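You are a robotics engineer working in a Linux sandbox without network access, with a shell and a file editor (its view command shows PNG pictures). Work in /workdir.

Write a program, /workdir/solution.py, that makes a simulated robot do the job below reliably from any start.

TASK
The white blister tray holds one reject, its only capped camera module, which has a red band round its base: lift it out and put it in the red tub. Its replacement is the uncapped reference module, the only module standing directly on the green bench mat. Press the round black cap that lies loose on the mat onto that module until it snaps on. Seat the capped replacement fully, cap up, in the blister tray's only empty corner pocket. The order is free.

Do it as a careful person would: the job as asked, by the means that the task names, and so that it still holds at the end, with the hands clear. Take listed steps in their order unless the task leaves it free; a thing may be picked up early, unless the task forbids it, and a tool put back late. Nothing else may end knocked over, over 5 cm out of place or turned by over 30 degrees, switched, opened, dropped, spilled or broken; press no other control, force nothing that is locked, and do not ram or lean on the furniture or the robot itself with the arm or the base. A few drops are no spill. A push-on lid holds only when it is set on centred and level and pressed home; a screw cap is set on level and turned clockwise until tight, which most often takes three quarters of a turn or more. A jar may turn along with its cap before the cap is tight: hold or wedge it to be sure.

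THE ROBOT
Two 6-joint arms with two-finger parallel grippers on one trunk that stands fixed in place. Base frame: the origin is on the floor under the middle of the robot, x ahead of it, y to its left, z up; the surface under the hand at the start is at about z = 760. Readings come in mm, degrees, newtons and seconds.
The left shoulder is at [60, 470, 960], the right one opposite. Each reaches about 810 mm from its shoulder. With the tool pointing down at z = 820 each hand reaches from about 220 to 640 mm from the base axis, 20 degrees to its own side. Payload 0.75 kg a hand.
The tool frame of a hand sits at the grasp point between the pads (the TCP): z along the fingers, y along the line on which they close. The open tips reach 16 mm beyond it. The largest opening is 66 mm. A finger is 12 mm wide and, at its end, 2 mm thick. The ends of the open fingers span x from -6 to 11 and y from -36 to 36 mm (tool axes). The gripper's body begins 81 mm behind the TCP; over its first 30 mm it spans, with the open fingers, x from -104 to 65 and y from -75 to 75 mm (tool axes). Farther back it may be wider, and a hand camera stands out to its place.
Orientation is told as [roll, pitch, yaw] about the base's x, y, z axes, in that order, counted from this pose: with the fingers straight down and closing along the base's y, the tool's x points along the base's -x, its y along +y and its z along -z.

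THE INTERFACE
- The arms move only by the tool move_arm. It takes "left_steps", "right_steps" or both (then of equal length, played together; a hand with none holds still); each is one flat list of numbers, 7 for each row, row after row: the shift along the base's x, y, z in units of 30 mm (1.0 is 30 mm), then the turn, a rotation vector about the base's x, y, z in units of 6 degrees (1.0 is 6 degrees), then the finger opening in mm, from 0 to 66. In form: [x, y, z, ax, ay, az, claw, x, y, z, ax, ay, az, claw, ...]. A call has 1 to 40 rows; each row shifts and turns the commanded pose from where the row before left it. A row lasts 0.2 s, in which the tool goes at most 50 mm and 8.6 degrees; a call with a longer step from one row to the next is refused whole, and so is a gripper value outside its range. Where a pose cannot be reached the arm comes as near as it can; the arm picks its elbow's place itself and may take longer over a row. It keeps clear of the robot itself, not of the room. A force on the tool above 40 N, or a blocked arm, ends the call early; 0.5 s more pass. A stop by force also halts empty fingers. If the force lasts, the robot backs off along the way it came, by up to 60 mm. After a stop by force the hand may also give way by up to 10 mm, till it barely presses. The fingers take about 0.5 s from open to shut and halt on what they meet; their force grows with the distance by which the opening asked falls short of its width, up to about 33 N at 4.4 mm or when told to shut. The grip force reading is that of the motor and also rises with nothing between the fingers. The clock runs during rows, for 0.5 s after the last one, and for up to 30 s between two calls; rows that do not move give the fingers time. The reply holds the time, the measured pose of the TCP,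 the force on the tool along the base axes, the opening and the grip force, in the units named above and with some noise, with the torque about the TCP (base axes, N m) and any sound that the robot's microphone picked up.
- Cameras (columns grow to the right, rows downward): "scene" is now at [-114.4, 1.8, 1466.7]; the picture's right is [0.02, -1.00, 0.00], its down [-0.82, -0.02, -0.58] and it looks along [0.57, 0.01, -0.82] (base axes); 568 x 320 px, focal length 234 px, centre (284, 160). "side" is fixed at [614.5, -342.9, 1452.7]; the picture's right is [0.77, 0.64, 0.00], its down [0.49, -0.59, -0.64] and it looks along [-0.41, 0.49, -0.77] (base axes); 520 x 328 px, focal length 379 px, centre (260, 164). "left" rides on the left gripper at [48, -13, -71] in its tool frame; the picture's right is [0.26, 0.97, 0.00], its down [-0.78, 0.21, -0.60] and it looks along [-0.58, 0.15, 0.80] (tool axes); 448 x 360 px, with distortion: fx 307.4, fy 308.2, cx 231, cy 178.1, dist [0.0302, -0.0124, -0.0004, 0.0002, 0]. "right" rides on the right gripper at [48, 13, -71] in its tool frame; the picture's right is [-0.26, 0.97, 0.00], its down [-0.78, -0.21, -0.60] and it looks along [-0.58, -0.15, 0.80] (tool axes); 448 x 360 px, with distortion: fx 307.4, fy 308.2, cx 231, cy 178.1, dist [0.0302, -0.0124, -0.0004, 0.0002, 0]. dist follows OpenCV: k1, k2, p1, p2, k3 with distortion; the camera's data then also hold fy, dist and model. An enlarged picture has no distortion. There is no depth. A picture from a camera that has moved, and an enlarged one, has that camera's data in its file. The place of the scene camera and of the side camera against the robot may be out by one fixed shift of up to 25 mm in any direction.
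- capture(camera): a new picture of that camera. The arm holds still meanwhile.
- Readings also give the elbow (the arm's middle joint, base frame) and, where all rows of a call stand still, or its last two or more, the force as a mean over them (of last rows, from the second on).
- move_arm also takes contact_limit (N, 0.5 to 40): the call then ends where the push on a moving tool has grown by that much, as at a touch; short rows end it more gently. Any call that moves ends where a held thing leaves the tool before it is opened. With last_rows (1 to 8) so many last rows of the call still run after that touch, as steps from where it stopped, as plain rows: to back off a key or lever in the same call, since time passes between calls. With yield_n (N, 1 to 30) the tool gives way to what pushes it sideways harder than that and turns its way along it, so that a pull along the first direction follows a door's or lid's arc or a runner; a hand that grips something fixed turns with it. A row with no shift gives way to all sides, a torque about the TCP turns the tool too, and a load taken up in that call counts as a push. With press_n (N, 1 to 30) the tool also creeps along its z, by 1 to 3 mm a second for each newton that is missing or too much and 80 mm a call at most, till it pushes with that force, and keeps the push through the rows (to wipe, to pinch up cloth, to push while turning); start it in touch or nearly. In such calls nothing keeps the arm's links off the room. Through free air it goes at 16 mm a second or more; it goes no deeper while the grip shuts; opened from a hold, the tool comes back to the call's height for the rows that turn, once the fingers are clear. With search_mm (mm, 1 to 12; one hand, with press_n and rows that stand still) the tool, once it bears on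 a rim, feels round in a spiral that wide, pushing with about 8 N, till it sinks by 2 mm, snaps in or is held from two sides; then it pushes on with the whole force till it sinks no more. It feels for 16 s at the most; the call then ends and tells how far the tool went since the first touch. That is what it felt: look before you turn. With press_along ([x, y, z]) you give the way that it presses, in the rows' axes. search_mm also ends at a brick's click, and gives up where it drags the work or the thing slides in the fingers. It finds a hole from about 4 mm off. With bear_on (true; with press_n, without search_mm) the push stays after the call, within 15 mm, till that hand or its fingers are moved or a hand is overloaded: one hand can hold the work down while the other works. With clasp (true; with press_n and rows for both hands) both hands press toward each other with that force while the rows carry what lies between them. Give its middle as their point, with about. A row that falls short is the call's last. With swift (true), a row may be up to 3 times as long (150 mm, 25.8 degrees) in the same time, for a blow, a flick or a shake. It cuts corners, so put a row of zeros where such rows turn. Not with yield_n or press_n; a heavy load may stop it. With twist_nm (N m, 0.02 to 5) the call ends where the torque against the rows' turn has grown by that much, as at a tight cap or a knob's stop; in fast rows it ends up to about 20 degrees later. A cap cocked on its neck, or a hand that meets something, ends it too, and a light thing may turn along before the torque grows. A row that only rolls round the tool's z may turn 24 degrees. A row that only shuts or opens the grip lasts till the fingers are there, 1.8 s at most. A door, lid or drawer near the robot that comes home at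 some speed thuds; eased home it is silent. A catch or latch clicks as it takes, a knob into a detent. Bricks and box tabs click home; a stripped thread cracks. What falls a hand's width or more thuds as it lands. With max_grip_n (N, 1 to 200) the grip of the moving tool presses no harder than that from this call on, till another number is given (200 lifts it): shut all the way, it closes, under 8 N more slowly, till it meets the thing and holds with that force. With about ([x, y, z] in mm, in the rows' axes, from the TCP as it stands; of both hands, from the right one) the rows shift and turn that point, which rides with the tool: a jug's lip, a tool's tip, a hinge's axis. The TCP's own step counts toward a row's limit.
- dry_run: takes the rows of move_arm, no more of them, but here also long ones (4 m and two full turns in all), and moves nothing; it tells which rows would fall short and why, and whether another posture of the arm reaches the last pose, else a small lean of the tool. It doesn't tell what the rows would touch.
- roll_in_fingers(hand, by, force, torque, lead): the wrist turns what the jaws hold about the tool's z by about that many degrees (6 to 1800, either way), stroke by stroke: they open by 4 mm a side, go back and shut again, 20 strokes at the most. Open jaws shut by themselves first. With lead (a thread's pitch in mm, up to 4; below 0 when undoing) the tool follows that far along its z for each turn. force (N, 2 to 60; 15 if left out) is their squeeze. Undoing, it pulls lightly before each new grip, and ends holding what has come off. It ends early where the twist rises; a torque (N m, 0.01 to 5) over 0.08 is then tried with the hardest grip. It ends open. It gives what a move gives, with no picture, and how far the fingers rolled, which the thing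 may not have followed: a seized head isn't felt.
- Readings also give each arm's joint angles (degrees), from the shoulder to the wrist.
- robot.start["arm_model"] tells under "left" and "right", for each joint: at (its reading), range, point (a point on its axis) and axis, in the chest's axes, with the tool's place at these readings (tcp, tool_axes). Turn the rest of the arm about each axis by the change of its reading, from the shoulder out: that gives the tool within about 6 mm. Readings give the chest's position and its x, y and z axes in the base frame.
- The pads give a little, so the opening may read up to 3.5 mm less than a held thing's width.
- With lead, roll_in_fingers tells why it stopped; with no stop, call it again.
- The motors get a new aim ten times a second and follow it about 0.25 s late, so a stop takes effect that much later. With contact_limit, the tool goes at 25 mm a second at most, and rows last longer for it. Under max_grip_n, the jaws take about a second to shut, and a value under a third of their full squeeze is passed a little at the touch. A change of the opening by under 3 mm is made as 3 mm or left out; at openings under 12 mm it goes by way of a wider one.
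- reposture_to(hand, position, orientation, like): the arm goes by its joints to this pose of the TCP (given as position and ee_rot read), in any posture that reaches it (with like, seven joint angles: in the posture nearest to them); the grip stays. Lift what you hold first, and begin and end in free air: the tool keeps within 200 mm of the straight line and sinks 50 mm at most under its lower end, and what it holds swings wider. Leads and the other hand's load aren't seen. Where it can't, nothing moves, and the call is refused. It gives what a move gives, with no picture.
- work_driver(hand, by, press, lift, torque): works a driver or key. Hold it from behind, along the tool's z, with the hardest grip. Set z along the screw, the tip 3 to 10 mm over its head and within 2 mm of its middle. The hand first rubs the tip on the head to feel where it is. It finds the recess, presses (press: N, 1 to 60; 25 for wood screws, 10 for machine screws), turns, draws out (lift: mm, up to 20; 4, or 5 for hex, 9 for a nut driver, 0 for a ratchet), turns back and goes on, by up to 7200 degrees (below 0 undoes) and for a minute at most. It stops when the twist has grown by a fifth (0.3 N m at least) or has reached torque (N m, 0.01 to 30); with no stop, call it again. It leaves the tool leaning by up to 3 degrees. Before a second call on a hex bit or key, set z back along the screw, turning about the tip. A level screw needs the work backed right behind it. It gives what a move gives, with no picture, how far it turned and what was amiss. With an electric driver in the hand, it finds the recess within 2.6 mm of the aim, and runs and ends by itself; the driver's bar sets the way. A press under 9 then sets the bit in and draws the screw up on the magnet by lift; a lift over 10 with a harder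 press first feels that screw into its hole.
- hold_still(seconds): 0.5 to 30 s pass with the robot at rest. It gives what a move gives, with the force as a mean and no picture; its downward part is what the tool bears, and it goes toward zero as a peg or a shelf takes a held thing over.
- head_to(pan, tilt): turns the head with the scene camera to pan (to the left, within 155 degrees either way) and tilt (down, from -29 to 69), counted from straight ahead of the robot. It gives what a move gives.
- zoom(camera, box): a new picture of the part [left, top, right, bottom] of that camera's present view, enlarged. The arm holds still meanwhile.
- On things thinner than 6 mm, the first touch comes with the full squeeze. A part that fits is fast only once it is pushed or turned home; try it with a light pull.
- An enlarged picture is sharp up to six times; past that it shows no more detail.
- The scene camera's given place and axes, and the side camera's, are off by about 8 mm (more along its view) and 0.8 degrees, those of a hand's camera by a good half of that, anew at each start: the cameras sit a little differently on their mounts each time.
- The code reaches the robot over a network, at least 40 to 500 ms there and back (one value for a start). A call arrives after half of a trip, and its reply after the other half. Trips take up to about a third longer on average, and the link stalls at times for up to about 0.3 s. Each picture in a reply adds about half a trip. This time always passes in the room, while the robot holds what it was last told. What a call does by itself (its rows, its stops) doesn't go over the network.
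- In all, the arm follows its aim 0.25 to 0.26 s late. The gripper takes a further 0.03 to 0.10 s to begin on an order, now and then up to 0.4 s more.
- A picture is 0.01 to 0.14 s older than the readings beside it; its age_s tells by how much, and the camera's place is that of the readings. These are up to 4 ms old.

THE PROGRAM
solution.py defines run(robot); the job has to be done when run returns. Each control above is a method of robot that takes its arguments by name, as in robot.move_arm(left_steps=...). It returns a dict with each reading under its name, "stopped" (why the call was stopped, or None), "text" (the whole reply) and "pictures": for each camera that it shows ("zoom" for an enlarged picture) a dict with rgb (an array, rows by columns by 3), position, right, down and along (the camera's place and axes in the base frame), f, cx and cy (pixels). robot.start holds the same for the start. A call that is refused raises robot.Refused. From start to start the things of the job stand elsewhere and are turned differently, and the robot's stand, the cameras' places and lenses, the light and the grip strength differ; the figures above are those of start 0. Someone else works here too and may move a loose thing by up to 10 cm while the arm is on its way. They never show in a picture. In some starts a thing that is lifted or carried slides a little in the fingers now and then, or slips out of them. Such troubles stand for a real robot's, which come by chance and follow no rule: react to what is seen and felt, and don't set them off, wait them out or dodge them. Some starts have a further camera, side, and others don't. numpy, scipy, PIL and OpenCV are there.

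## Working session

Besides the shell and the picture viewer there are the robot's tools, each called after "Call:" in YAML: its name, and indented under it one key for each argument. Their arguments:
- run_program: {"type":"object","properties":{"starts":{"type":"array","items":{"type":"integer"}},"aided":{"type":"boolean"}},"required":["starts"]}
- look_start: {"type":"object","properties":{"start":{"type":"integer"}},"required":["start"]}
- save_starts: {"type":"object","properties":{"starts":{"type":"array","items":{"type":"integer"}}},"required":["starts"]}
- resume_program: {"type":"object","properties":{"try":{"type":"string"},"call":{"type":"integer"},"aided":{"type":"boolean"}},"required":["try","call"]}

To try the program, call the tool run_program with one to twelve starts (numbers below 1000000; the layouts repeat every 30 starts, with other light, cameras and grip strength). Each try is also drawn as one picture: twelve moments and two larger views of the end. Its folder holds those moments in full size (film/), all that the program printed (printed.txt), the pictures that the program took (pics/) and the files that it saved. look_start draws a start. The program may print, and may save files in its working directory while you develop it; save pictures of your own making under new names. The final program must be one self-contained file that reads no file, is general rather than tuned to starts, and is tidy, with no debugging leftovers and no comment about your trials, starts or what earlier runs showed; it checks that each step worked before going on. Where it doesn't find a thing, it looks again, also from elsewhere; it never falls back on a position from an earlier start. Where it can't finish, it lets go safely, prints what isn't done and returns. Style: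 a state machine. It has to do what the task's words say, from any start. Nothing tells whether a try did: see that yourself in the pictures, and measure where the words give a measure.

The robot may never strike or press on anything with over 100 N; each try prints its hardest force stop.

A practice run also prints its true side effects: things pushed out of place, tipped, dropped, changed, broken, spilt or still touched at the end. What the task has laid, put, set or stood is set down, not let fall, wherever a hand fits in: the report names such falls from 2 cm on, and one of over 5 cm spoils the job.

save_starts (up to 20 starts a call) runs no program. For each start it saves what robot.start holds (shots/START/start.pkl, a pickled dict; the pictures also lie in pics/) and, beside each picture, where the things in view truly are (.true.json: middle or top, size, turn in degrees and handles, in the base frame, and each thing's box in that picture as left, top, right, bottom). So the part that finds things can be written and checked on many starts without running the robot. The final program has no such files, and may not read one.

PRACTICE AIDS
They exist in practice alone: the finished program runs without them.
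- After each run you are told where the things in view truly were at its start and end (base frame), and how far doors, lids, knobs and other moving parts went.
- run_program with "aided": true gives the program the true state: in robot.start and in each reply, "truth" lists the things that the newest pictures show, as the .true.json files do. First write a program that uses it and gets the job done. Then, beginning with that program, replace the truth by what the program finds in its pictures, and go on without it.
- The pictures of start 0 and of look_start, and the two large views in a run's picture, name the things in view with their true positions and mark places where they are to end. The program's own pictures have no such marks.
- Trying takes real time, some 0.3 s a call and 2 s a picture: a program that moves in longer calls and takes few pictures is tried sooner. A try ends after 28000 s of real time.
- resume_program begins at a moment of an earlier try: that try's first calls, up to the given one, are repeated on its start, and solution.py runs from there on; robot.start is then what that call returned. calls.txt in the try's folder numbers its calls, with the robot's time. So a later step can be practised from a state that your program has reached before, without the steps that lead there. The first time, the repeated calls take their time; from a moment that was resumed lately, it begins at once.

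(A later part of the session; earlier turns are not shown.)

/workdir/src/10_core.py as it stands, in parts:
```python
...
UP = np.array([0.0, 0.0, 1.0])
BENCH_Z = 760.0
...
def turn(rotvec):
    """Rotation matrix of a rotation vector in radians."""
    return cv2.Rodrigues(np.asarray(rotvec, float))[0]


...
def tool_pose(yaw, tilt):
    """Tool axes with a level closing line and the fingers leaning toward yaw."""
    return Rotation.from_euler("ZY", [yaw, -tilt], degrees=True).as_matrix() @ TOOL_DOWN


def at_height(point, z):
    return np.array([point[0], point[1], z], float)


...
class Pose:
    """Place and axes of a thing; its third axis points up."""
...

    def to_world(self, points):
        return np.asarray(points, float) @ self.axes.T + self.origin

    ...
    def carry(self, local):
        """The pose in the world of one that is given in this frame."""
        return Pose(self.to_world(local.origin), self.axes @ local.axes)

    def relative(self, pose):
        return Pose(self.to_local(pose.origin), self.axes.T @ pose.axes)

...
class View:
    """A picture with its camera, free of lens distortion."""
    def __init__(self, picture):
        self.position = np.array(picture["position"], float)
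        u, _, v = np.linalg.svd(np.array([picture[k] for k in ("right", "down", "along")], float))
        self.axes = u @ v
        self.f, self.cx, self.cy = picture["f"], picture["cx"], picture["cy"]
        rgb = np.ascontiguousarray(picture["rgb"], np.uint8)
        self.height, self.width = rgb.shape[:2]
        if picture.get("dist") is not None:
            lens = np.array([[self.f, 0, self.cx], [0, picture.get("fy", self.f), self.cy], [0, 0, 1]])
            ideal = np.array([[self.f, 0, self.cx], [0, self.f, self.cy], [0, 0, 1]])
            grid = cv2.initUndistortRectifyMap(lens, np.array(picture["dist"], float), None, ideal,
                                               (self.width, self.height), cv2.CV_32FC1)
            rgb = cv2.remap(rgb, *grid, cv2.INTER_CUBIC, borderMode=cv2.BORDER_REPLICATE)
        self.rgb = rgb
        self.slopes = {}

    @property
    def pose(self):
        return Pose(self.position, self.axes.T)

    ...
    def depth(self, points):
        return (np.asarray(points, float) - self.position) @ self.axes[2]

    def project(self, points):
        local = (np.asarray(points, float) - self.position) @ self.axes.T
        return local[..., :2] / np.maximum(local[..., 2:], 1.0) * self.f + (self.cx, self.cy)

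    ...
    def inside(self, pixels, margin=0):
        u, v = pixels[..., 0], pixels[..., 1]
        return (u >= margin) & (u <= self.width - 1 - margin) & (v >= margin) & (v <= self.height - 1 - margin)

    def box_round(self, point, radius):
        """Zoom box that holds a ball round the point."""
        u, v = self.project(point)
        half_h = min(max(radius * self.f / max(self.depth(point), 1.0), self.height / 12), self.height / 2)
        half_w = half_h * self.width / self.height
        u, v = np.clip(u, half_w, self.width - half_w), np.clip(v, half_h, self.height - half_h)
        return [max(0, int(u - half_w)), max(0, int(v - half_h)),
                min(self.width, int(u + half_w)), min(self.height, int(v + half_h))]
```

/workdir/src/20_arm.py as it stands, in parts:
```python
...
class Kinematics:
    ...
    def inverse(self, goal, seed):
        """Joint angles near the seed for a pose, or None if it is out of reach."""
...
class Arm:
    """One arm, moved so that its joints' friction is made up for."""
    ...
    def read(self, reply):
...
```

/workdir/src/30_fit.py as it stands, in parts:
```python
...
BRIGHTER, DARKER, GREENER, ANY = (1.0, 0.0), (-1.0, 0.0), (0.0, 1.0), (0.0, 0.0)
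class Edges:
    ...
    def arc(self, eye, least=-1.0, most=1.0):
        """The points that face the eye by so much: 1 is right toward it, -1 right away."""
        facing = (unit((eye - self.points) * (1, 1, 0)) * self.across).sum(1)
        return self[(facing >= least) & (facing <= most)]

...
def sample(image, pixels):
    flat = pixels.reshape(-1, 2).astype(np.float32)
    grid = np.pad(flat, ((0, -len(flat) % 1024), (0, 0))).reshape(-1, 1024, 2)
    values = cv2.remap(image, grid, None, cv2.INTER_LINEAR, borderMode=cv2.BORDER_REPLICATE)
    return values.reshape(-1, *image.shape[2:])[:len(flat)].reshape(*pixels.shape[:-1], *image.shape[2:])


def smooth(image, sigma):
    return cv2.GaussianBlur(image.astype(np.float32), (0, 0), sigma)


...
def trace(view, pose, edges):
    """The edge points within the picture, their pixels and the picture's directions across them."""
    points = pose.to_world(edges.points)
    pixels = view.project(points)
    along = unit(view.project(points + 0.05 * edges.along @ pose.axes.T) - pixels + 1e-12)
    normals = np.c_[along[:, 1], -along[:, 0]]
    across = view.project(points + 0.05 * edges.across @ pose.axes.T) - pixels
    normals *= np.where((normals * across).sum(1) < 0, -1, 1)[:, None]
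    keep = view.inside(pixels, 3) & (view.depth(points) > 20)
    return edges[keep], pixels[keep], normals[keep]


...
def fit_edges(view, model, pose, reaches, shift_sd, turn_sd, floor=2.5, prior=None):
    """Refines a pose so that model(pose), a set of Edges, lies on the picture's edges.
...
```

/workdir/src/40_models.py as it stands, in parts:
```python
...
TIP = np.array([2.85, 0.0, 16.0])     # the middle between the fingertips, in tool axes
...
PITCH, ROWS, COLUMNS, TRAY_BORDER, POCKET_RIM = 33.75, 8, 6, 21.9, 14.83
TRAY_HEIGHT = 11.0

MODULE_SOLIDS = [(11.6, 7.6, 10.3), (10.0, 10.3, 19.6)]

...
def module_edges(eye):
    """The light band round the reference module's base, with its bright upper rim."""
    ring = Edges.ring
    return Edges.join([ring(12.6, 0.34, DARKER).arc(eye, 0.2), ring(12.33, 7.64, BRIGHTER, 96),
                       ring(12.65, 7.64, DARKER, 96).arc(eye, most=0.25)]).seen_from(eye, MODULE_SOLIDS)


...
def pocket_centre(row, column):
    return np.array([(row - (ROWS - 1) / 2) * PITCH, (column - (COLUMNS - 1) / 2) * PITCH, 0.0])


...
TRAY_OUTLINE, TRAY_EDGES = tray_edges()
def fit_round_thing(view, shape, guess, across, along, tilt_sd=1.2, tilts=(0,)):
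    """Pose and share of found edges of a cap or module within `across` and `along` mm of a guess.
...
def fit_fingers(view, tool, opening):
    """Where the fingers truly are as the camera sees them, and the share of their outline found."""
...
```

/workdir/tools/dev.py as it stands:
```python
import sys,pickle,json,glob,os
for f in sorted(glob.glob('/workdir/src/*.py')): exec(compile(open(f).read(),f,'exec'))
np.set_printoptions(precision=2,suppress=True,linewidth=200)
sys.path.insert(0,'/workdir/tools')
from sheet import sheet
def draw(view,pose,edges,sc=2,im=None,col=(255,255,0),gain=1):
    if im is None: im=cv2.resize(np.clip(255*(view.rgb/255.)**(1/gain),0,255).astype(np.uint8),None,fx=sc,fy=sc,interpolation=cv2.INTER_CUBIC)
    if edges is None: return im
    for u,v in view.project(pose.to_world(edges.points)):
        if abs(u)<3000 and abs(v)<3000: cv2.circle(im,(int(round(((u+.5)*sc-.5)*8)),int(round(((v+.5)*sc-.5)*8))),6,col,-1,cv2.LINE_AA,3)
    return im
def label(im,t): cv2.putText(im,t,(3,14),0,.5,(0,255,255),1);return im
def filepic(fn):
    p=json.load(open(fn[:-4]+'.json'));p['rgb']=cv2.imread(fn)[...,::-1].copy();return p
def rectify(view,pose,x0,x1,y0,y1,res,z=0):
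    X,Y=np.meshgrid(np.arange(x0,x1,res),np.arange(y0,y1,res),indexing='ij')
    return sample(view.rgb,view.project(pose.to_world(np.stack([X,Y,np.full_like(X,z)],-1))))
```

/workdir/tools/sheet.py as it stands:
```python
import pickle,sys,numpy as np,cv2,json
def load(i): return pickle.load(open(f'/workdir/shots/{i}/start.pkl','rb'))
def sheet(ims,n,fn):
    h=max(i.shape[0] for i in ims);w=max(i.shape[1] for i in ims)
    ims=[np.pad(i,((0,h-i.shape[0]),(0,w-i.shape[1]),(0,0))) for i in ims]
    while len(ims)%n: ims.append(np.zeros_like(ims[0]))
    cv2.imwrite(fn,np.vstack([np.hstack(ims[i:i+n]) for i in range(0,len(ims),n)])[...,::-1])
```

View /workdir/tmp/a.png

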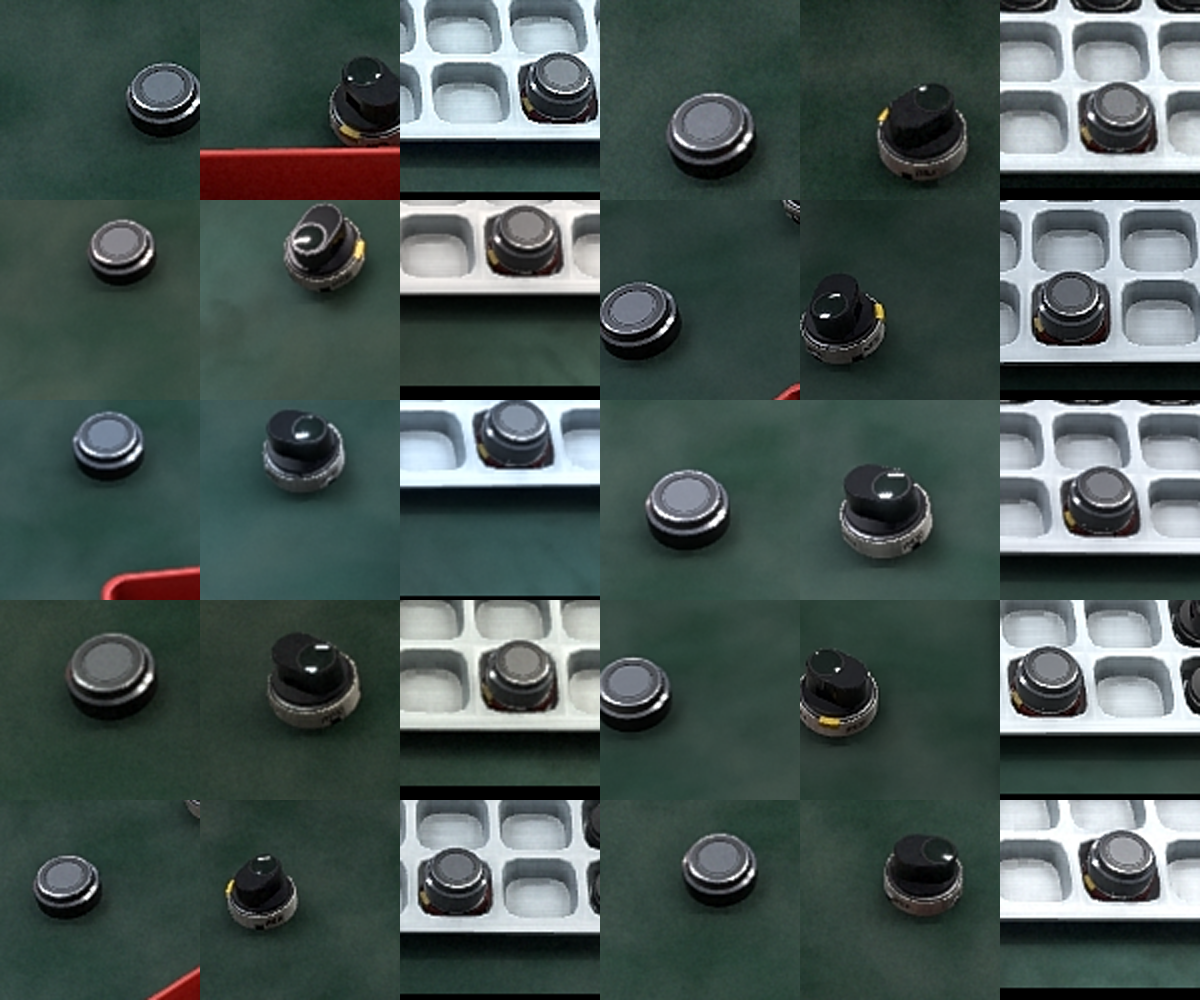

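```bash
cd /workdir && python3 - <<'E'
s=open('src/40_models.py').read()
s=s.replace("MODULE_SOLIDS = [(11.6, 7.6, 10.3), (10.0, 10.3, 19.6)]","MODULE_SOLIDS = [(11.6, 8.8, 11.5), (10.0, 11.5, 20.8)]")
s=s.replace("""ring(12.6, 0.34, DARKER).arc(eye, 0.2), ring(12.33, 7.64, BRIGHTER, 96),
                       ring(12.65, 7.64, DARKER, 96)""","""ring(12.6, 1.54, DARKER).arc(eye, 0.2), ring(12.33, 8.84, BRIGHTER, 96),
                       ring(12.65, 8.84, DARKER, 96)""")
s=s.replace("TRAY_HEIGHT = 11.0\n","""TRAY_SIZE = np.array([ROWS - 1, COLUMNS - 1]) * PITCH + 2 * TRAY_BORDER
TRAY_HEIGHT, POCKET_DEPTH = 11.0, 10.0
TUB_SIZE, TUB_HEIGHT = np.array([90.0, 110.0]), 35.0
""")
open('src/40_models.py','w').write(s)
E
cat > src/50_find.py <<'E'


# ---------------------------------------------------------------------------
# Finding things
# ---------------------------------------------------------------------------

class Ground:
    """A picture laid flat on a level plane and sorted into mat, red and grey."""

    def __init__(self, view, z, middle, reach, step=1.5):
        rgb = smooth(view.rgb, 1.0)
        green = (rgb[..., 1] - rgb[..., 0]) / (rgb.sum(2) + 20)
        yellow = (rgb[..., 1] - rgb[..., 2]) / (rgb.sum(2) + 20)
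        level = np.median(green[green > 0.04]) if (green > 0.04).mean() > 0.02 else 0.1
        ticks = np.arange(-reach, reach + step, step)
        self.step = step
        self.points = np.stack(np.meshgrid(middle[0] + ticks, middle[1] + ticks, [z], indexing="ij"), -1)[:, :, 0]
        pixels = view.project(self.points)
        self.seen = view.clear(pixels) & (view.depth(self.points) > 20)
        self.green, self.bright = sample(green, pixels), sample(rgb.mean(2), pixels)
        self.mat = self.seen & (self.green > 0.55 * level)
        self.red = self.seen & (self.green < -0.07)
        self.grey = self.seen & ~self.mat & ~self.red & (sample(yellow, pixels) < 0.08)

    def share(self, mask, outer, inner=0.0):
        """The share of a ring round each point that the mask covers."""
        size = int(outer / self.step)
        radii = np.hypot(*np.mgrid[-size:size + 1, -size:size + 1]) * self.step
        ring = ((radii >= inner) & (radii <= outer)).astype(np.float32)
        return cv2.filter2D(mask.astype(np.float32), -1, ring / ring.sum(), borderType=cv2.BORDER_CONSTANT)

    def small_things(self):
        """Middles of grey things of a cap's size that have mat round them, the clearest first."""
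        mat, red, seen = (self.share(mask, 29, 23) for mask in (self.mat, self.red, self.seen))
        clear = (mat + 0.8 * red) / np.maximum(seen, 0.5)
        filled = self.share(self.grey, 9)
        score = smooth(filled * clear, 3 / self.step)
        peaks = (score == ndimage.maximum_filter(score, int(30 / self.step))) & (score > 0.5) & (mat > 0.25)
        return self.points[peaks][np.argsort(-score[peaks])]

    def best_box(self, inside, outside, size, yaws, within=np.inf):
        """The rectangle that is best filled by one map and fringed by another, and its score up to 1."""
        count = int((np.linalg.norm(size) / 2 + 25) / self.step)
        grid = np.stack(np.mgrid[-count:count + 1, -count:count + 1], -1) * self.step
        near = np.linalg.norm(self.points - self.points.mean((0, 1)), axis=-1) <= within
        best = (None, -1.0)
        for yaw in yaws:
            axes = turn(UP * math.radians(yaw))
            beyond = (np.abs(grid @ axes[:2, :2]) - size / 2).max(-1)
            parts = (beyond < 0) & (beyond > -25), (beyond > 0) & (beyond < 14)
            score = near * sum(cv2.filter2D(values.astype(np.float32), -1, (part / part.sum() / 2).astype(np.float32),
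                                            borderType=cv2.BORDER_CONSTANT)
                               for values, part in zip((inside, outside), parts))
            if score.max() > best[1]:
                best = (Pose(self.points.reshape(-1, 3)[score.argmax()], axes), float(score.max()))
        return best

    def votes(self, mask):
        """1 where the mask holds, -1 where it is seen not to, and 0 where nothing is seen."""
        return self.seen * (2.0 * mask - 1)


def find_tub(view, middle, reach, within=np.inf):
    """The tub's foot, as the place that is red both at the height of its rim and on the mat."""
    foot, rim = (Ground(view, BENCH_Z + z, middle, reach, 2.5) for z in (0, TUB_HEIGHT))
    votes = np.minimum(foot.votes(foot.red), rim.votes(rim.red))
    return foot.best_box(votes, -votes, TUB_SIZE, range(0, 180, 6), within)


def rough_tray(view, middle, reach, yaws, within=np.inf):
    ground = Ground(view, BENCH_Z + TRAY_HEIGHT, middle, reach, 3.0)
    votes = ground.votes(ground.grey)
    return ground.best_box(votes, -votes, TRAY_SIZE, yaws, within)


def finger_mask(view, tool, opening):
    """The part of a hand camera's picture that the fingers may cover."""
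    mask = np.zeros((view.height, view.width), np.uint8)
    for side in (-1, 1):
        corners = [TIP + (x * (6.5 + spread * rise), side * (opening / 2 + y + flare * rise), 1.5 - rise)
                   for rise in (0, 62) for x, spread in ((1, 0.19), (-1, 0.36)) for y, flare in ((-1.5, 0.09), (3, 0.45))]
        pixels = np.clip(view.project(tool.to_world(corners)), -5000, 5000)
        cv2.fillConvexPoly(mask, cv2.convexHull(pixels.astype(np.int32)), 255)
    return mask
E
python3 - <<'E'
s=open('/workdir/src/10_core.py').read()
s=s.replace("""        self.slopes = {}

    @property
    def pose""","""        self.slopes = {}
        self.hidden = np.zeros(rgb.shape[:2], np.uint8)

    @property
    def pose""")
s=s.replace("""    def box_round(""","""    def clear(self, pixels, margin=0):
        \"\"\"Which pixels are within the picture and not marked as hidden.\"\"\"
        return self.inside(pixels, margin) & (sample(self.hidden, pixels) == 0)

    def box_round(""")
open('/workdir/src/10_core.py','w').write(s)
s=open('/workdir/src/30_fit.py').read()
s=s.replace("keep = view.inside(pixels, 3) &","keep = view.clear(pixels, 3) &")
open('/workdir/src/30_fit.py','w').write(s)
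E
cat > tmp/k2.py <<'E'
exec(open('tools/dev.py').read())
import time
def yaw(p): return math.degrees(math.atan2(p.axes[1,0],p.axes[0,0]))
ims=[]
for r in (0,4,11,13,14,18,19,35,38,47,2,9):
    _,T,D=pickle.load(open(f'runs/015_start{r}/data.pkl','rb'))
    TT={t['name']:t for t in D[0]['truth']}
    v=View(D[0]['pic']);t0=time.time()
    tub,s1=find_tub(v,(450,0),450)
    tray,s2=rough_tray(v,(500,0),500,range(-90,90,5))
    true=T['fourth end pocket']+[118.1,-84.4,10]
    print(r,'tub',tub.origin-TT['reject tub']['centre'],round((yaw(tub)-TT['reject tub']['yaw']+90)%180-90),round(s1,2),'tray',tray.origin-true,round(yaw(tray)),round(s2,2),round(time.time()-t0,2),end=' ')
    z=View(D[2]['pic'])
    p,sh=fit_edges(z,lambda p:TRAY_OUTLINE,tray,(12,8,4),[30,30,1],[1,1,10],8)
    p,sh2=fit_edges(z,lambda p:TRAY_EDGES,p,(3,2,1.5,1),[30,30,1],[1,1,10],2)
    print(p.origin-true,p.up,round(yaw(p),1),round(sh,2),round(sh2,2))
    ims.append(draw(z,p,TRAY_EDGES,1))
sheet(ims,3,'tmp/a.png')
E
python3 tmp/k2.py
```

```text
0 tub [  6.5 -16.5 -17. ] -1 0.91 tray [  1.9 -23.6   0. ] 0 0.54 0.86 [ -1.89 -20.66   8.32] [-0.    0.01  1.  ] -0.6 1.0 0.85
4 tub [ -4.   -1.5 -17. ] -1 0.86 tray [-8.1 -7.6  0. ] 0 0.53 0.87 [-14.36  -3.83   6.3 ] [0.01 0.   1.  ] -0.3 1.0 0.88
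11 tub [ 47.  -4. -17.] -84 0.7 tray [-14.1  10.4   0. ] -90 0.47 0.9 [-10.93  18.85  -0.76] [0.05 0.04 1.  ] -91.6 0.48 0.3
13 tub [ -4.5  22.5 -17. ] -1 0.8 tray [12.9  9.4  0. ] 0 0.5 0.91 [-3.85 13.45 17.13] [0.09 0.01 1.  ] 0.2 0.51 0.42
14 tub [ 30.    2.5 -17. ] -7 0.72 tray [ 25.9 -18.6   0. ] 0 0.48 0.88 [ 35.62 -14.44   0.99] [-0.05 -0.01  1.  ] 1.3 0.71 0.4
18 tub [  1.5   4.5 -17. ] 2 0.76 tray [-9.1 -2.6  0. ] 0 0.5 0.88 [-11.73   3.34  10.04] [ 0.   -0.01  1.  ] -0.2 1.0 0.85
19 tub [ 18.  -2. -17.] 2 0.73 tray [ 27.9 -16.6   0. ] 0 0.48 0.88 [14.88 -5.38 12.83] [0.07 0.03 1.  ] -1.7 0.6 0.4
35 tub [  7.5  25.  -17. ] -1 0.76 tray [ 1.9 18.4  0. ] 0 0.54 0.87 [ 1.22 24.14  8.65] [-0.01 -0.01  1.  ] 0.7 1.0 0.86
38 tub [ 15.5  19.  -17. ] -1 0.89 tray [ 7.9 20.4  0. ] 0 0.61 0.87 [12.45 19.29 -6.91] [ 0.   -0.02  1.  ] 0.3 1.0 0.85
47 tub [ 16.   -2.5 -17. ] -3 0.74 tray [  9.9 -15.6   0. ] 0 0.49 0.88 [ 5.05 -4.72 14.56] [-0.01 -0.    1.  ] -0.1 1.0 0.87
2 tub [ 36.    8.5 -17. ] 85 0.7 tray [38.9 -6.6  0. ] 0 0.48 0.86 [25.19  4.66 11.04] [0.06 0.02 1.  ] -2.0 0.65 0.4
9 tub [ 11.5  15.5 -17. ] -1 0.92 tray [ 9.9 17.4  0. ] 0 0.65 0.87 [11.88 17.07 -4.67] [-0.   -0.01  1.  ] 0.6 1.0 0.87
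```

```bash
cd /workdir && python3 - <<'E'
s=open('/workdir/src/50_find.py').read()
a=s.index('def find_tub');b=s.index('def finger_mask')
s=s[:a]+'''def find_tub(view, middle, reach):
    """The tub's foot, as the place that is red both at the height of its rim and on the mat."""
    foot, rim = (Ground(view, middle + UP * z, reach + 90, 2.5) for z in (0, TUB_HEIGHT))
    votes = np.minimum(foot.votes(foot.red), rim.votes(rim.red))
    return foot.best_box(votes, TUB_SIZE, range(0, 180, 6), reach)


def rough_tray(view, middle, reach, yaws):
    ground = Ground(view, middle, reach + 200, 3.0)
    return ground.best_box(ground.votes(ground.grey), TRAY_SIZE, yaws, reach)


def find_tray(view, guess, reach, tilt_sd):
    """The tray's top near a guess, and the share of its edges that were found."""
    yaws = guess.yaw + np.arange(-9, 10, 3)
    starts = sorted((rough_tray(view, guess.origin + UP * z, reach, yaws) for z in range(-30, 31, 10)),
                    key=lambda found: -found[1])
    best = guess, 0.0
    for tray, _ in starts:
        tray, _ = fit_edges(view, lambda pose: TRAY_OUTLINE, tray, (12, 8, 4), 30, (tilt_sd, tilt_sd, 5), 8)
        best = max(best, fit_tray(view, tray), key=lambda fit: fit[1])
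        if best[1] > 0.7:
            break
    return best


def fit_tray(view, guess):
    return fit_edges(view, lambda pose: TRAY_EDGES, guess, (3, 2, 1.5, 1), 10, 1, 2)


'''+s[b:]
s=s.replace("def __init__(self, view, z, middle, reach, step=1.5):","def __init__(self, view, middle, reach, step=1.5):")
s=s.replace("middle[1] + ticks, [z],","middle[1] + ticks, middle[2:],")
s=s.replace('''def best_box(self, inside, outside, size, yaws, within=np.inf):
        """The rectangle that is best filled by one map and fringed by another, and its score up to 1."""''','''def best_box(self, votes, size, yaws, within):
        """The rectangle whose outline best parts the votes for it from those against, and its score up to 1."""''')
s=s.replace('''            parts = (beyond < 0) & (beyond > -25), (beyond > 0) & (beyond < 14)
            score = near * sum(cv2.filter2D(values.astype(np.float32), -1, (part / part.sum() / 2).astype(np.float32),
                                            borderType=cv2.BORDER_CONSTANT)
                               for values, part in zip((inside, outside), parts))
''','''            inner, outer = (beyond < 0) & (beyond > -25), (beyond > 0) & (beyond < 14)
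            kernel = (inner / inner.sum() - outer / outer.sum()) / 2
            score = near * cv2.filter2D(votes, -1, kernel.astype(np.float32), borderType=cv2.BORDER_CONSTANT)
''')
s=s.replace("return self.seen * (2.0 * mask - 1)","return (self.seen * (2.0 * mask - 1)).astype(np.float32)")
open('/workdir/src/50_find.py','w').write(s)
s=open('/workdir/src/10_core.py').read()
s=s.replace("""    def to_world(self""","""    @property
    def yaw(self):
        return math.degrees(math.atan2(self.axes[1, 0], self.axes[0, 0]))

    def to_world(self""")
open('/workdir/src/10_core.py','w').write(s)
E
cat > tmp/k2.py <<'E'
exec(open('tools/dev.py').read())
import time
ims=[]
for r in (0,4,11,13,14,18,19,35,38,47,2,9):
    _,T,D=pickle.load(open(f'runs/015_start{r}/data.pkl','rb'))
    TT={t['name']:t for t in D[0]['truth']}
    v=View(D[0]['pic']);t0=time.time()
    tray,s2=rough_tray(v,np.array([500,0,771.]),400,range(-90,90,6))
    true=T['fourth end pocket']+[118.1,-84.4,10]
    print(r,'rough',tray.origin-true,round(tray.yaw),round(s2,2),end=' ')
    z=View(D[2]['pic'])
    if abs(tray.yaw)>20: tray=Pose(tray.origin)
    p,sh=find_tray(z,tray,50,.3)
    print('fit',p.origin-true,p.up,round(p.yaw,1),round(sh,2),end=' ')
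    off=p.origin-true
    z=View(D[1]['pic'])
    tub,s1=find_tub(z,np.array([430,30,760+off[2]]),300)
    print('tub',tub.origin-at_height(TT['reject tub']['centre'],760)-off,round((tub.yaw-TT['reject tub']['yaw']+90)%180-90),round(s1,2),round(time.time()-t0,2))
    c=Ground(z,np.array([430,30,768+off[2]]),400).small_things()
    print('   ',[(p-off).round().astype(int).tolist()[:2] for p in c],TT['reference module']['centre'],T['round cap'])
    g=Ground(v,np.array([500,0,771.]),450,3);ims.append(np.dstack([g.red,g.mat,g.grey]).astype(np.uint8)[::-1,::-1]*255)
sheet(ims,4,'tmp/a.png')
E
python3 tmp/k2.py
```

```text
0 rough [  0.9 -24.6   0. ] 0 0.55 fit [ -2.03 -20.62   8.47] [-0.    0.01  1.  ] -0.6 0.85 tub [1.03 1.62 0.  ] -1 0.99 0.58
    [[469, 131], [407, 35], [754, 359], [670, 359], [422, -267], [421, -72]] [406.0, 35.0, 770.0] [470. 130. 766.]
4 rough [-6.1 -8.6  0. ] 0 0.54 fit [-14.4   -3.82   6.35] [0.01 0.   1.  ] -0.3 0.88 tub [ 2.9  -0.18  0.  ] -1 0.94 0.56
    [[487, 39], [419, 180], [668, -351], [628, -353], [220, -288], [220, 348], [371, -218], [371, -23], [719, -344], [218, -185], [220, 63], [220, 6], [220, -233], [220, -108], [218, -150], [220, 283]] [488.0, 40.0, 770.0] [ 382. -103.  778.]
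11 rough [-15.1   9.4   0. ] -90 0.48 fit [ 8.05 -6.85 28.1 ] [-0.01  0.01  1.  ] -0.4 0.87 tub [-1.05  0.35  0.  ] 0 0.9 0.56
    [[418, 178], [295, 163], [727, -344], [670, -350], [532, 220], [632, -354], [509, 250], [560, 397], [595, 411], [542, 163], [368, -216], [544, 100], [542, 274], [367, -27], [512, 157]] [297.0, 163.0, 770.0] [ 382. -103.  778.]
13 rough [-9.1  8.4  0. ] 0 0.52 fit [-20.2   13.46  21.58] [ 0.01 -0.01  1.  ] 0.8 0.87 tub [ 0.7  -0.96  0.  ] -1 0.94 0.56
    [[470, 232], [418, 280], [631, -352], [665, -242], [668, -350], [628, -245], [215, 322], [628, -314], [220, -296], [665, -281], [373, -118], [371, 76], [722, -230], [628, -280], [668, -316], [215, 274], [217, 137], [217, 139], [217, 116], [217, 118], [217, 119], [217, 121], [217, 122], [217, 124], [217, 125], [217, 127], [217, 128], [217, 130], [217, 131], [217, 133], [217, 134], [217, 136], [217, 161], [217, 163], [217, 164], [217, 166], [218, -52], [218, -50], [218, -49], [218, -47], [218, -46], [218, -44], [218, -43], [218, -41], [218, -40], [218, -38], [218, -37], [218, -35], [218, -34], [218, -32], [217, 140], [217, 142], [217, 143], [217, 145], [217, 146], [217, 148], [217, 149], [217, 151], [217, 152], [217, 154], [217, 155], [217, 157], [217, 158], [217, 160], [218, -11], [218, -13], [218, -14], [218, -16], [218, -17], [218, -19], [218, -20], [218, -22], [218, -23], [218, -25], [218, -26], [218, -28], [218, -29], [218, -31], [218, -5], [218, -10], [218, -4], [218, -2], [218, -7], [218, -8], [218, -1], [218, 56], [220, -104]] [474.0, 231.0, 770.0] [420. 280. 766.]
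14 rough [ 24.9 -19.6   0. ] 0 0.48 fit [ 8.53  0.38 29.54] [-0.01  0.01  1.  ] 0.1 0.85 tub [-3.53 -0.38  0.  ] -1 0.92 0.56
    [[464, 78], [392, 126], [728, 308], [662, 308], [419, -123], [422, -318]] [399.0, 130.0, 770.0] [470.  80. 766.]
18 rough [10.9 -3.6  0. ] 0 0.52 fit [-11.9    3.38  10.22] [ 0.   -0.01  1.  ] -0.2 0.85 tub [3.4  1.12 0.  ] 2 0.91 0.57
    [[502, 189], [522, 131], [639, 174], [705, 365], [469, -267], [471, -75], [646, 228], [648, 116]] [500.0, 189.0, 770.0] [520. 130. 766.]
19 rough [  2.9 -14.6   0. ] 0 0.49 fit [-4.15 -3.98 19.63] [-0.  0.  1.] -0.3 0.87 tub [ 2.15 -0.52  0.  ] 2 0.93 0.56
    [[483, 210], [420, 178], [666, -350], [697, 412], [622, 418], [634, -353], [721, -344], [370, -218], [370, -23]] [483.0, 211.0, 770.0] [420. 180. 766.]
35 rough [24.9 20.4  0. ] 0 0.53 fit [ 1.1  24.17  8.78] [-0.01 -0.01  1.  ] 0.7 0.86 tub [-1.1  -1.67  0.  ] -1 0.92 0.56
    [[467, 129], [462, -9], [590, 173], [656, 368], [719, -390], [752, 375], [419, -75], [420, -268], [705, 369], [596, 225], [768, -381]] [463.0, -7.0, 770.0] [470. 130. 766.]
38 rough [ 9.9 19.4  0. ] 0 0.63 fit [12.54 19.28 -7.01] [ 0.   -0.02  1.  ] 0.3 0.86 tub [ 2.96 -0.28  0.  ] -1 0.94 0.57
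    [[470, 230], [521, 178], [716, -296], [677, -365], [718, -370], [676, -298], [715, -331], [770, -286], [593, 277], [676, -331], [421, -167], [767, -370], [422, 26]] [520.0, 179.0, 770.0] [470. 230. 766.]
47 rough [  8.9 -16.6   0. ] 0 0.48 fit [ 4.7  -4.58 14.98] [-0. -0.  1.] -0.1 0.87 tub [ 1.3  -0.42  0.  ] -3 0.92 0.57
    [[429, -55], [418, 80], [625, 316], [700, 316], [543, 124], [370, -317], [370, -122], [658, 311], [598, 308]] [432.0, -56.0, 770.0] [420.  80. 766.]
2 rough [40.9 -4.6  0. ] 0 0.47 fit [ 4.56  6.73 18.26] [-0.01 -0.01  1.  ] -0.3 0.84 tub [1.44 1.77 0.  ] -5 0.93 0.57Traceback (most recent call last):
  File "/workdir/tmp/k2.py", line 20, in <module>
    print('   ',[(p-off).round().astype(int).tolist()[:2] for p in c],TT['reference module']['centre'],T['round cap'])
                                                                                                       ~^^^^^^^^^^^^^
KeyError: 'round cap'
```

View /workdir/tmp/a.png

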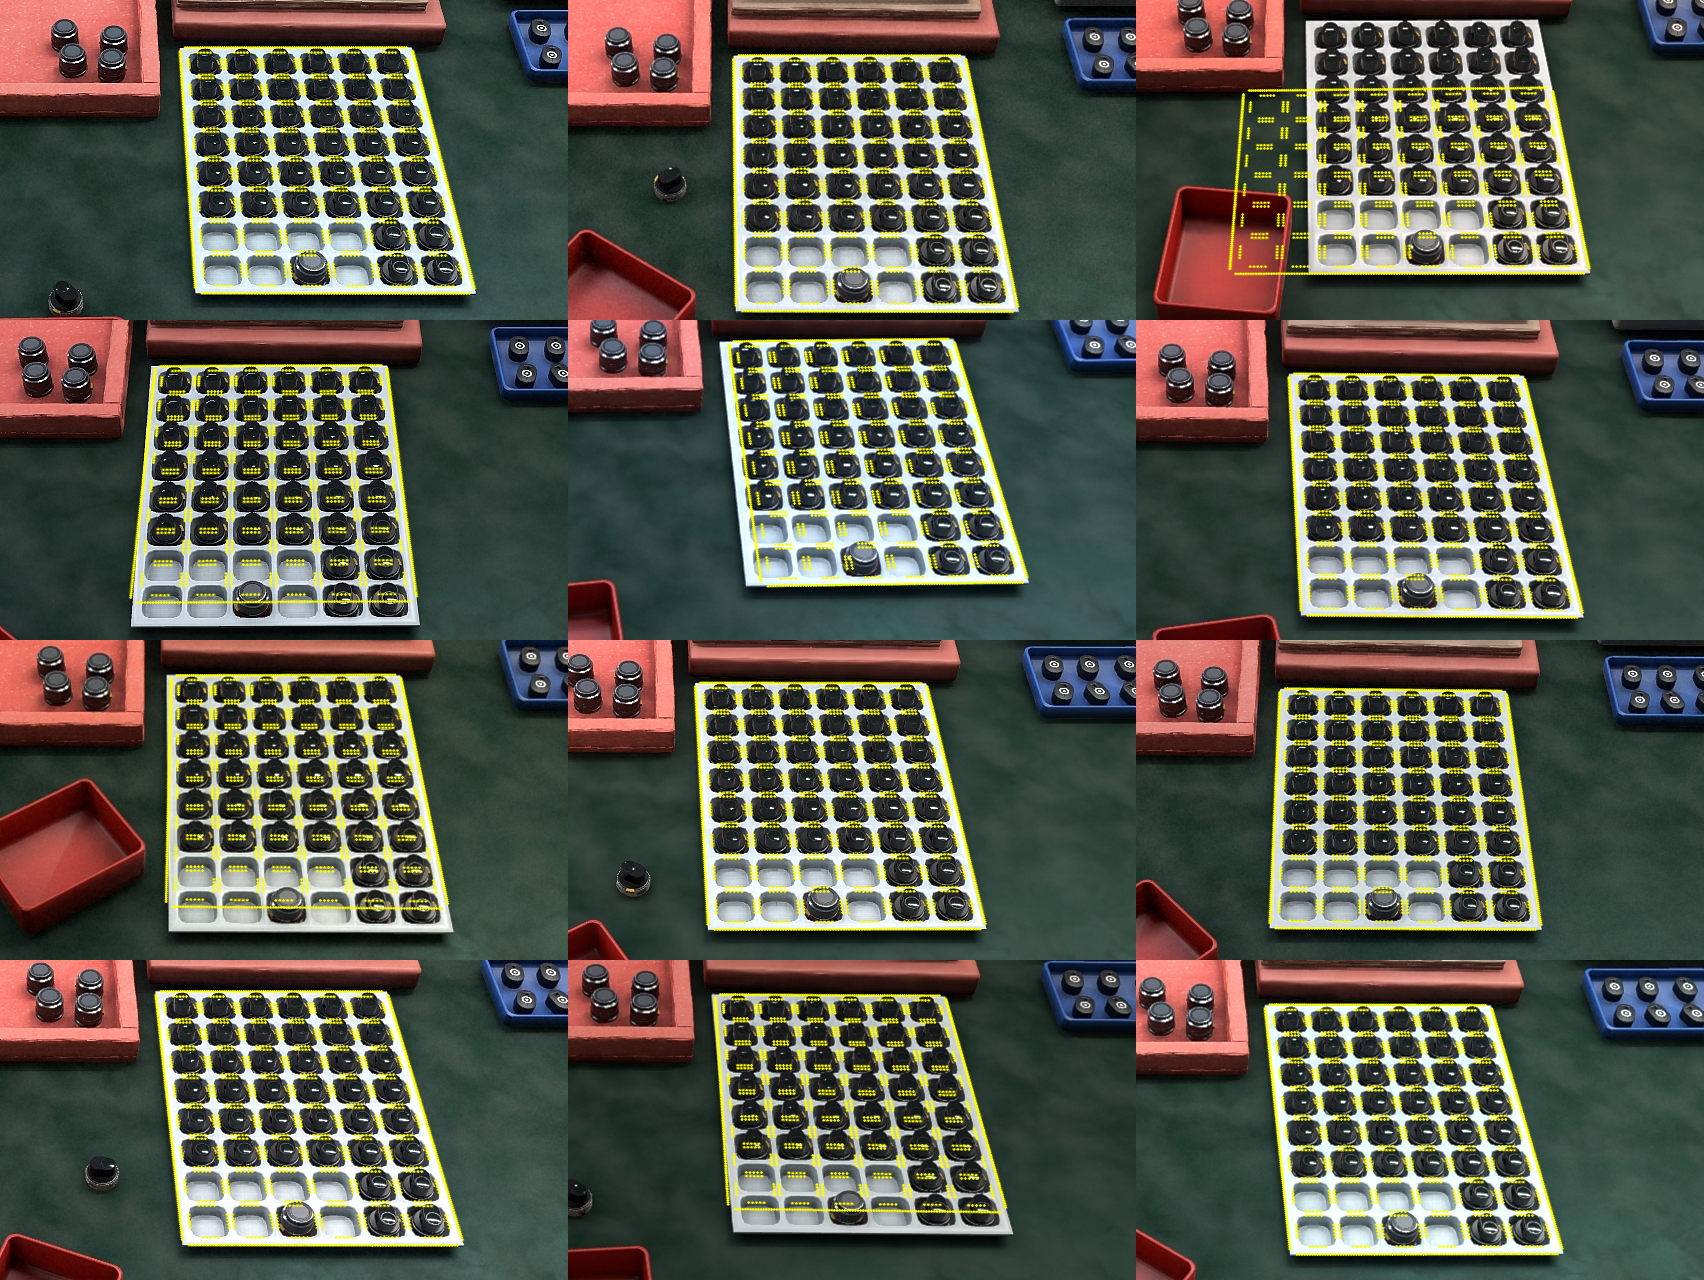

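```bash
cd /workdir && cat > tmp/k3.py <<'E'
exec(open('tools/dev.py').read())
import time
ims=[];rng=np.random.default_rng(0)
class R0: pass
def mount(side):
    s=pickle.load(open('shots/0/start.pkl','rb'));r=R0();r.start=s;return Arm(r,side).mount
M={s:mount(s) for s in('left','right')}
for r in (0,4,11,13,14,18,19,35,38,47):
    _,T,D=pickle.load(open(f'runs/015_start{r}/data.pkl','rb'))
    TT={t['name']:t for t in D[0]['truth']}
    true=T['fourth end pocket']+[118.1,-84.4,10];F={}
    for d in D[5:]:
        side=d['tag'].split()[0];v=View(d['pic'])
        if d['tag'].endswith('66') and side not in F:
            f,sh=fit_fingers(v,v.pose.carry(M[side]),66);F[side]=v.pose.relative(f);print(r,side,'fingers',round(sh,2),M[side].relative(F[side]).origin)
    for d in D[5:]:
        side=d['tag'].split()[0];v=View(d['pic']);t0=time.time()
        if d['tag'].endswith('z') or side not in F: continue
        v.hidden=finger_mask(v,v.pose.carry(F[side]),float(d['tag'][-2:]))
        if 'red' in d['tag'] or 'fourth' in d['tag']:
            p,sh=find_tray(v,Pose(true+np.r_[rng.uniform(-30,30,2),0]),70,3)
            print('   ',d['tag'][:12],p.to_world(pocket_centre(0,5))-T['fourth end pocket']-[0,0,10],p.up,round(p.yaw,1),round(sh,2),round(time.time()-t0,2))
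            ims.append(label(draw(v,p,TRAY_EDGES,1),f'{r} {sh:.2f}'))
        if 'tub' in d['tag']:
            c=at_height(TT['reject tub']['centre'],760)
            p,sh=find_tub(v,c+np.r_[rng.uniform(-30,30,2),0],130)
            print('   ',d['tag'][:12],p.origin-c,round((p.yaw-TT['reject tub']['yaw']+90)%180-90),round(sh,2),round(time.time()-t0,2))
sheet(ims,5,'tmp/a.png')
E
python3 tmp/k3.py
```

```text
0 right fingers 0.89 [1.77 2.1  0.26]
0 left fingers 0.94 [-2.62 -1.26  3.28]
    right red-ba [-1.63  2.16 -0.45] [-0.01  0.    1.  ] 0.0 0.88 0.26
    right fourth [-1.4   1.84 -0.25] [-0.01  0.01  1.  ] -0.0 0.86 0.33
    right reject [-1.2   2.27  0.  ] -1 0.73 0.07
    left fourth  [ -5.29 -15.13   4.67] [-0.05 -0.01  1.  ] -4.4 0.83 0.32
    left reject  [  2.62 -16.4    0.  ] -1 0.75 0.07
4 right fingers 0.81 [ 2.38 -5.65  0.79]
4 left fingers 0.99 [ 5.05 -2.99 -7.85]
    right red-ba [ 8.42 -8.43 -1.21] [ 0.04 -0.02  1.  ] -5.7 0.88 0.25
    right fourth [ 3.05 -8.46 -2.62] [ 0.05 -0.02  1.  ] -5.6 0.85 0.3
    right reject [ 8.78 -9.46  0.  ] -7 0.63 0.07
    left fourth  [-9.63 10.75  7.05] [0.05 0.03 1.  ] 2.1 0.72 0.28
    left reject  [-7.02  2.86  0.  ] 5 0.61 0.07
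11 right fingers 0.86 [-3.59 -6.93  4.13]
11 left fingers 0.98 [-3.22 -6.45  3.51]
    right red-ba [ 9.54  1.44 -0.37] [ 0.02 -0.02  1.  ] -2.2 0.88 0.24
    right fourth [ 7.24  1.59 -0.89] [ 0.02 -0.02  1.  ] -2.1 0.84 0.34
    right reject [9.42 3.02 0.  ] -6 0.77 0.07
    left fourth  [-6.65 -5.09  0.76] [0.03 0.02 1.  ] 0.6 0.88 0.24
    left reject  [-8.87 -5.97  0.  ] 6 0.71 0.07
13 right fingers 0.88 [  7.22  -3.45 -11.29]
13 left fingers 0.94 [ 1.09 -4.31  4.17]
    right red-ba [ -6.92 -11.8    6.63] [-0.01  0.02  1.  ] 2.1 0.88 0.24
    right fourth [ -3.88 -13.18   6.38] [-0.01  0.02  1.  ] 1.9 0.86 0.34
    left fourth  [-2.92  3.53 -7.83] [-0.01 -0.04  1.  ] -3.0 0.91 0.25
    left reject  [-5.85  8.37  0.  ] -1 0.57 0.07
14 right fingers 0.9 [-2.79 -5.34  4.93]
14 left fingers 0.99 [10.88 -5.   -5.52]
    right red-ba [ 5.82 13.47  5.36] [-0.01 -0.05  1.  ] 0.3 0.86 0.24
    right fourth [ 5.   14.16  3.17] [-0.01 -0.05  1.  ] 0.3 0.84 0.34
    right reject [ 3.16 20.27  0.  ] -7 0.7 0.07
    left reject  [-6.5  15.92  0.  ] -7 0.6 0.07
18 right fingers 0.92 [-2.15 -3.06  2.08]
18 left fingers 0.99 [-2.97  0.04  8.42]
    right red-ba [ 7.75 -1.07 -1.3 ] [0.01 0.   1.  ] -2.7 0.88 0.26
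    right fourth [ 4.56 -0.23 -1.49] [ 0.01 -0.    1.  ] -2.6 0.85 0.31
    right reject [ 4.73 -0.64  0.  ] -4 0.75 0.07
    left reject  [-9.91 28.51  0.  ] -10 0.53 0.07
19 right fingers 0.83 [-5.08 -0.51  7.02]
19 left fingers 0.97 [ 4.45 -1.95 -6.93]
    right red-ba [ -1.05  -9.84 -16.89] [0.05 0.05 1.  ] 1.6 0.88 0.25
    right fourth [  2.9  -10.67 -14.56] [0.05 0.06 1.  ] 1.6 0.84 0.24
    right reject [-13.66 -24.38   0.  ] 2 0.57 0.07
    left fourth  [-0.98 19.49 -3.56] [ 0.02 -0.04  1.  ] 0.5 0.89 0.25
    left reject  [-4.55 17.32  0.  ] -4 0.65 0.07
35 right fingers 0.83 [ 8.13 -2.06 -4.17]
35 left fingers 0.97 [ 1.29 -1.43 -3.99]
    right red-ba [ -6.14 -13.36  -1.94] [0.03 0.01 1.  ] -2.2 0.87 0.25
    right fourth [ -7.62 -14.89  -2.38] [0.03 0.01 1.  ] -2.1 0.88 0.25
    right reject [ -3.09 -18.67   0.  ] -1 0.57 0.07
    left fourth  [-6.21 -0.69  4.51] [-0.03 -0.01  1.  ] -4.2 0.84 0.28
    left reject  [-3.58 -5.22  0.  ] -7 0.69 0.07
38 right fingers 0.85 [ 3.1   4.79 -2.79]
38 left fingers 0.93 [-3.07  1.85  9.69]
    right red-ba [-9.05  5.91 -2.4 ] [-0.09  0.06  0.99] 6.2 0.89 0.25
    right fourth [-11.06  -2.43  11.2 ] [-0.03 -0.01  1.  ] 8.6 0.53 0.43
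    left fourth  [ 5.49 -3.62 -2.62] [-0.01  0.01  1.  ] -0.6 0.73 0.26
    left reject  [ 2.96 -2.65  0.  ] -1 0.67 0.07
47 right fingers 0.9 [ 5.83 -2.48 -1.76]
47 left fingers 0.97 [-0.54 -0.02 -0.59]
    right red-ba [-6.24  4.78  5.29] [-0.01 -0.03  1.  ] 1.6 0.86 0.26
    right fourth [-4.57  4.36  3.77] [-0.01 -0.02  1.  ] 1.7 0.87 0.34
    right reject [-4.83  8.42  0.  ] 3 0.64 0.07
    left reject  [ 4.4  -1.26  0.  ] -3 0.73 0.07
```

```bash
cd /workdir && cat > tmp/k4.py <<'E'
exec(open('tools/dev.py').read())
import time
s=pickle.load(open('shots/0/start.pkl','rb'))
class R0: start=s
A=Arm(R0,'left');print(s['arm_model']['left']['range'])
for d in (330,400,480,560,620,660,700,730):
    o=[]
    for t in (12,20,30,35,40):
        q=A.kin.inverse(Pose(A.kin.shoulder*[1,1,0]+[d*.7071,-d*.7071,780],tool_pose(-45,t)),A.q)
        o.append('none'.ljust(20) if q is None else str(q[1:5].round().astype(int)[[0,1,3]]).ljust(20))
    print(d,*o)
for r in (0,4,11,13,14,18,19,35,38,47):
    _,T,D=pickle.load(open(f'runs/015_start{r}/data.pkl','rb'))
    true=T['fourth end pocket']+[118.1,-84.4,10]
    z=View(D[2]['pic']);tray,sh=find_tray(z,Pose(true),50,.3);off=tray.origin-true
    B=smooth(z.rgb.mean(2),.7)
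    disc=np.array([[x,y,0] for x in range(-6,7,2) for y in range(-6,7,2) if x*x+y*y<=36.1],float)
    cen=np.array([[pocket_centre(a,b) for b in range(6)] for a in range(8)])
    white=np.median(sample(B,z.project(tray.to_world(TRAY_OUTLINE.points-3*TRAY_OUTLINE.across))))
    low=np.percentile(sample(B,z.project(tray.to_world(cen[:,:,None]+disc*1.5))),25,axis=-1)/white
    top=np.percentile(sample(B,z.project(tray.to_world(cen[:,:,None]+disc+UP*13))),30,axis=-1)/white
    occ=np.ones((8,6),bool);occ[:2,2:]=False;un=occ.copy();occ[0,3]=True
    print(r,'low empty min',low[~occ].min().round(2),'occ max',low[occ].max().round(2),'top rej',top[0,3].round(2),'others',top[un].max().round(2),end=' | ')
    for d in D[3:5]:
        v=View(d['pic']);c=Ground(v,np.array([*(T['reference module'] if d['tag']=='mod' else T['round cap'])[:2],768])+off,50).small_things()
        if not len(c): print('none',end=' ');continue
        t0=time.time()
        a=fit_round_thing(v,cap_edges,Pose(c[0]-UP*7),7,0,.3);b=fit_round_thing(v,module_edges,Pose(c[0]-UP*9),7,0,.3)
        print(d['tag'],round(a[1],2),round(b[1],2),end='  ')
    print(round(time.time()-t0,2))
E
python3 tmp/k4.py
```

```text
[[-175.0, 175.0], [-104.0, 70.0], [0.0, 0.0], [2.0, 178.0], [-175.0, 175.0], [-105.0, 126.0], [-175.0, 175.0]]
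330 [ 15 134  19]        [ 14 140   6]        [ 14 147 -11]        [ 15 149 -20]        [ 18 152 -30]       
400 [ 23 119  26]        [ 22 125  14]        [ 21 132  -3]        [ 21 135 -11]        [ 22 138 -20]       
480 [34 98 36]           [ 31 106  23]        [ 29 113   7]        [ 29 117  -1]        [ 30 120 -10]       
560 [46 73 48]           [43 83 35]           [40 92 18]           [39 96 10]           [ 38 100   1]       
620 [60 46 62]           [54 60 46]           [49 73 28]           [48 78 19]           [47 82 11]          
660 none                 [66 36 58]           [57 56 37]           [55 63 27]           [53 68 18]          
700 none                 none                 [72 27 51]           [66 41 38]           [63 50 28]          
730 none                 none                 none                 none                 [75 24 41]          
0 low empty min 0.51 occ max 0.16 top rej 0.59 others 0.15 | cap 0.8 0.37  mod 0.42 0.5  0.07
4 low empty min 0.51 occ max 0.18 top rej 0.54 others 0.17 | none mod 0.4 0.78  0.06
11 low empty min 0.5 occ max 0.22 top rej 0.57 others 0.17 | none mod 0.47 0.58  0.07
13 low empty min 0.44 occ max 0.19 top rej 0.47 others 0.14 | cap 0.79 0.39  mod 0.49 0.53  0.06
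14 low empty min 0.52 occ max 0.2 top rej 0.59 others 0.16 | cap 0.8 0.43  mod 0.31 0.58  0.07
18 low empty min 0.38 occ max 0.18 top rej 0.53 others 0.15 | cap 0.75 0.43  mod 0.39 0.6  0.06
19 low empty min 0.54 occ max 0.2 top rej 0.59 others 0.16 | cap 0.76 0.33  mod 0.41 0.52  0.06
35 low empty min 0.53 occ max 0.17 top rej 0.55 others 0.15 | cap 0.74 0.39  mod 0.38 0.53  0.06
38 low empty min 0.52 occ max 0.18 top rej 0.5 others 0.15 | cap 0.8 0.45  mod 0.47 0.66  0.06
47 low empty min 0.52 occ max 0.2 top rej 0.64 others 0.16 | cap 0.77 0.36  mod 0.34 0.62  0.06
```

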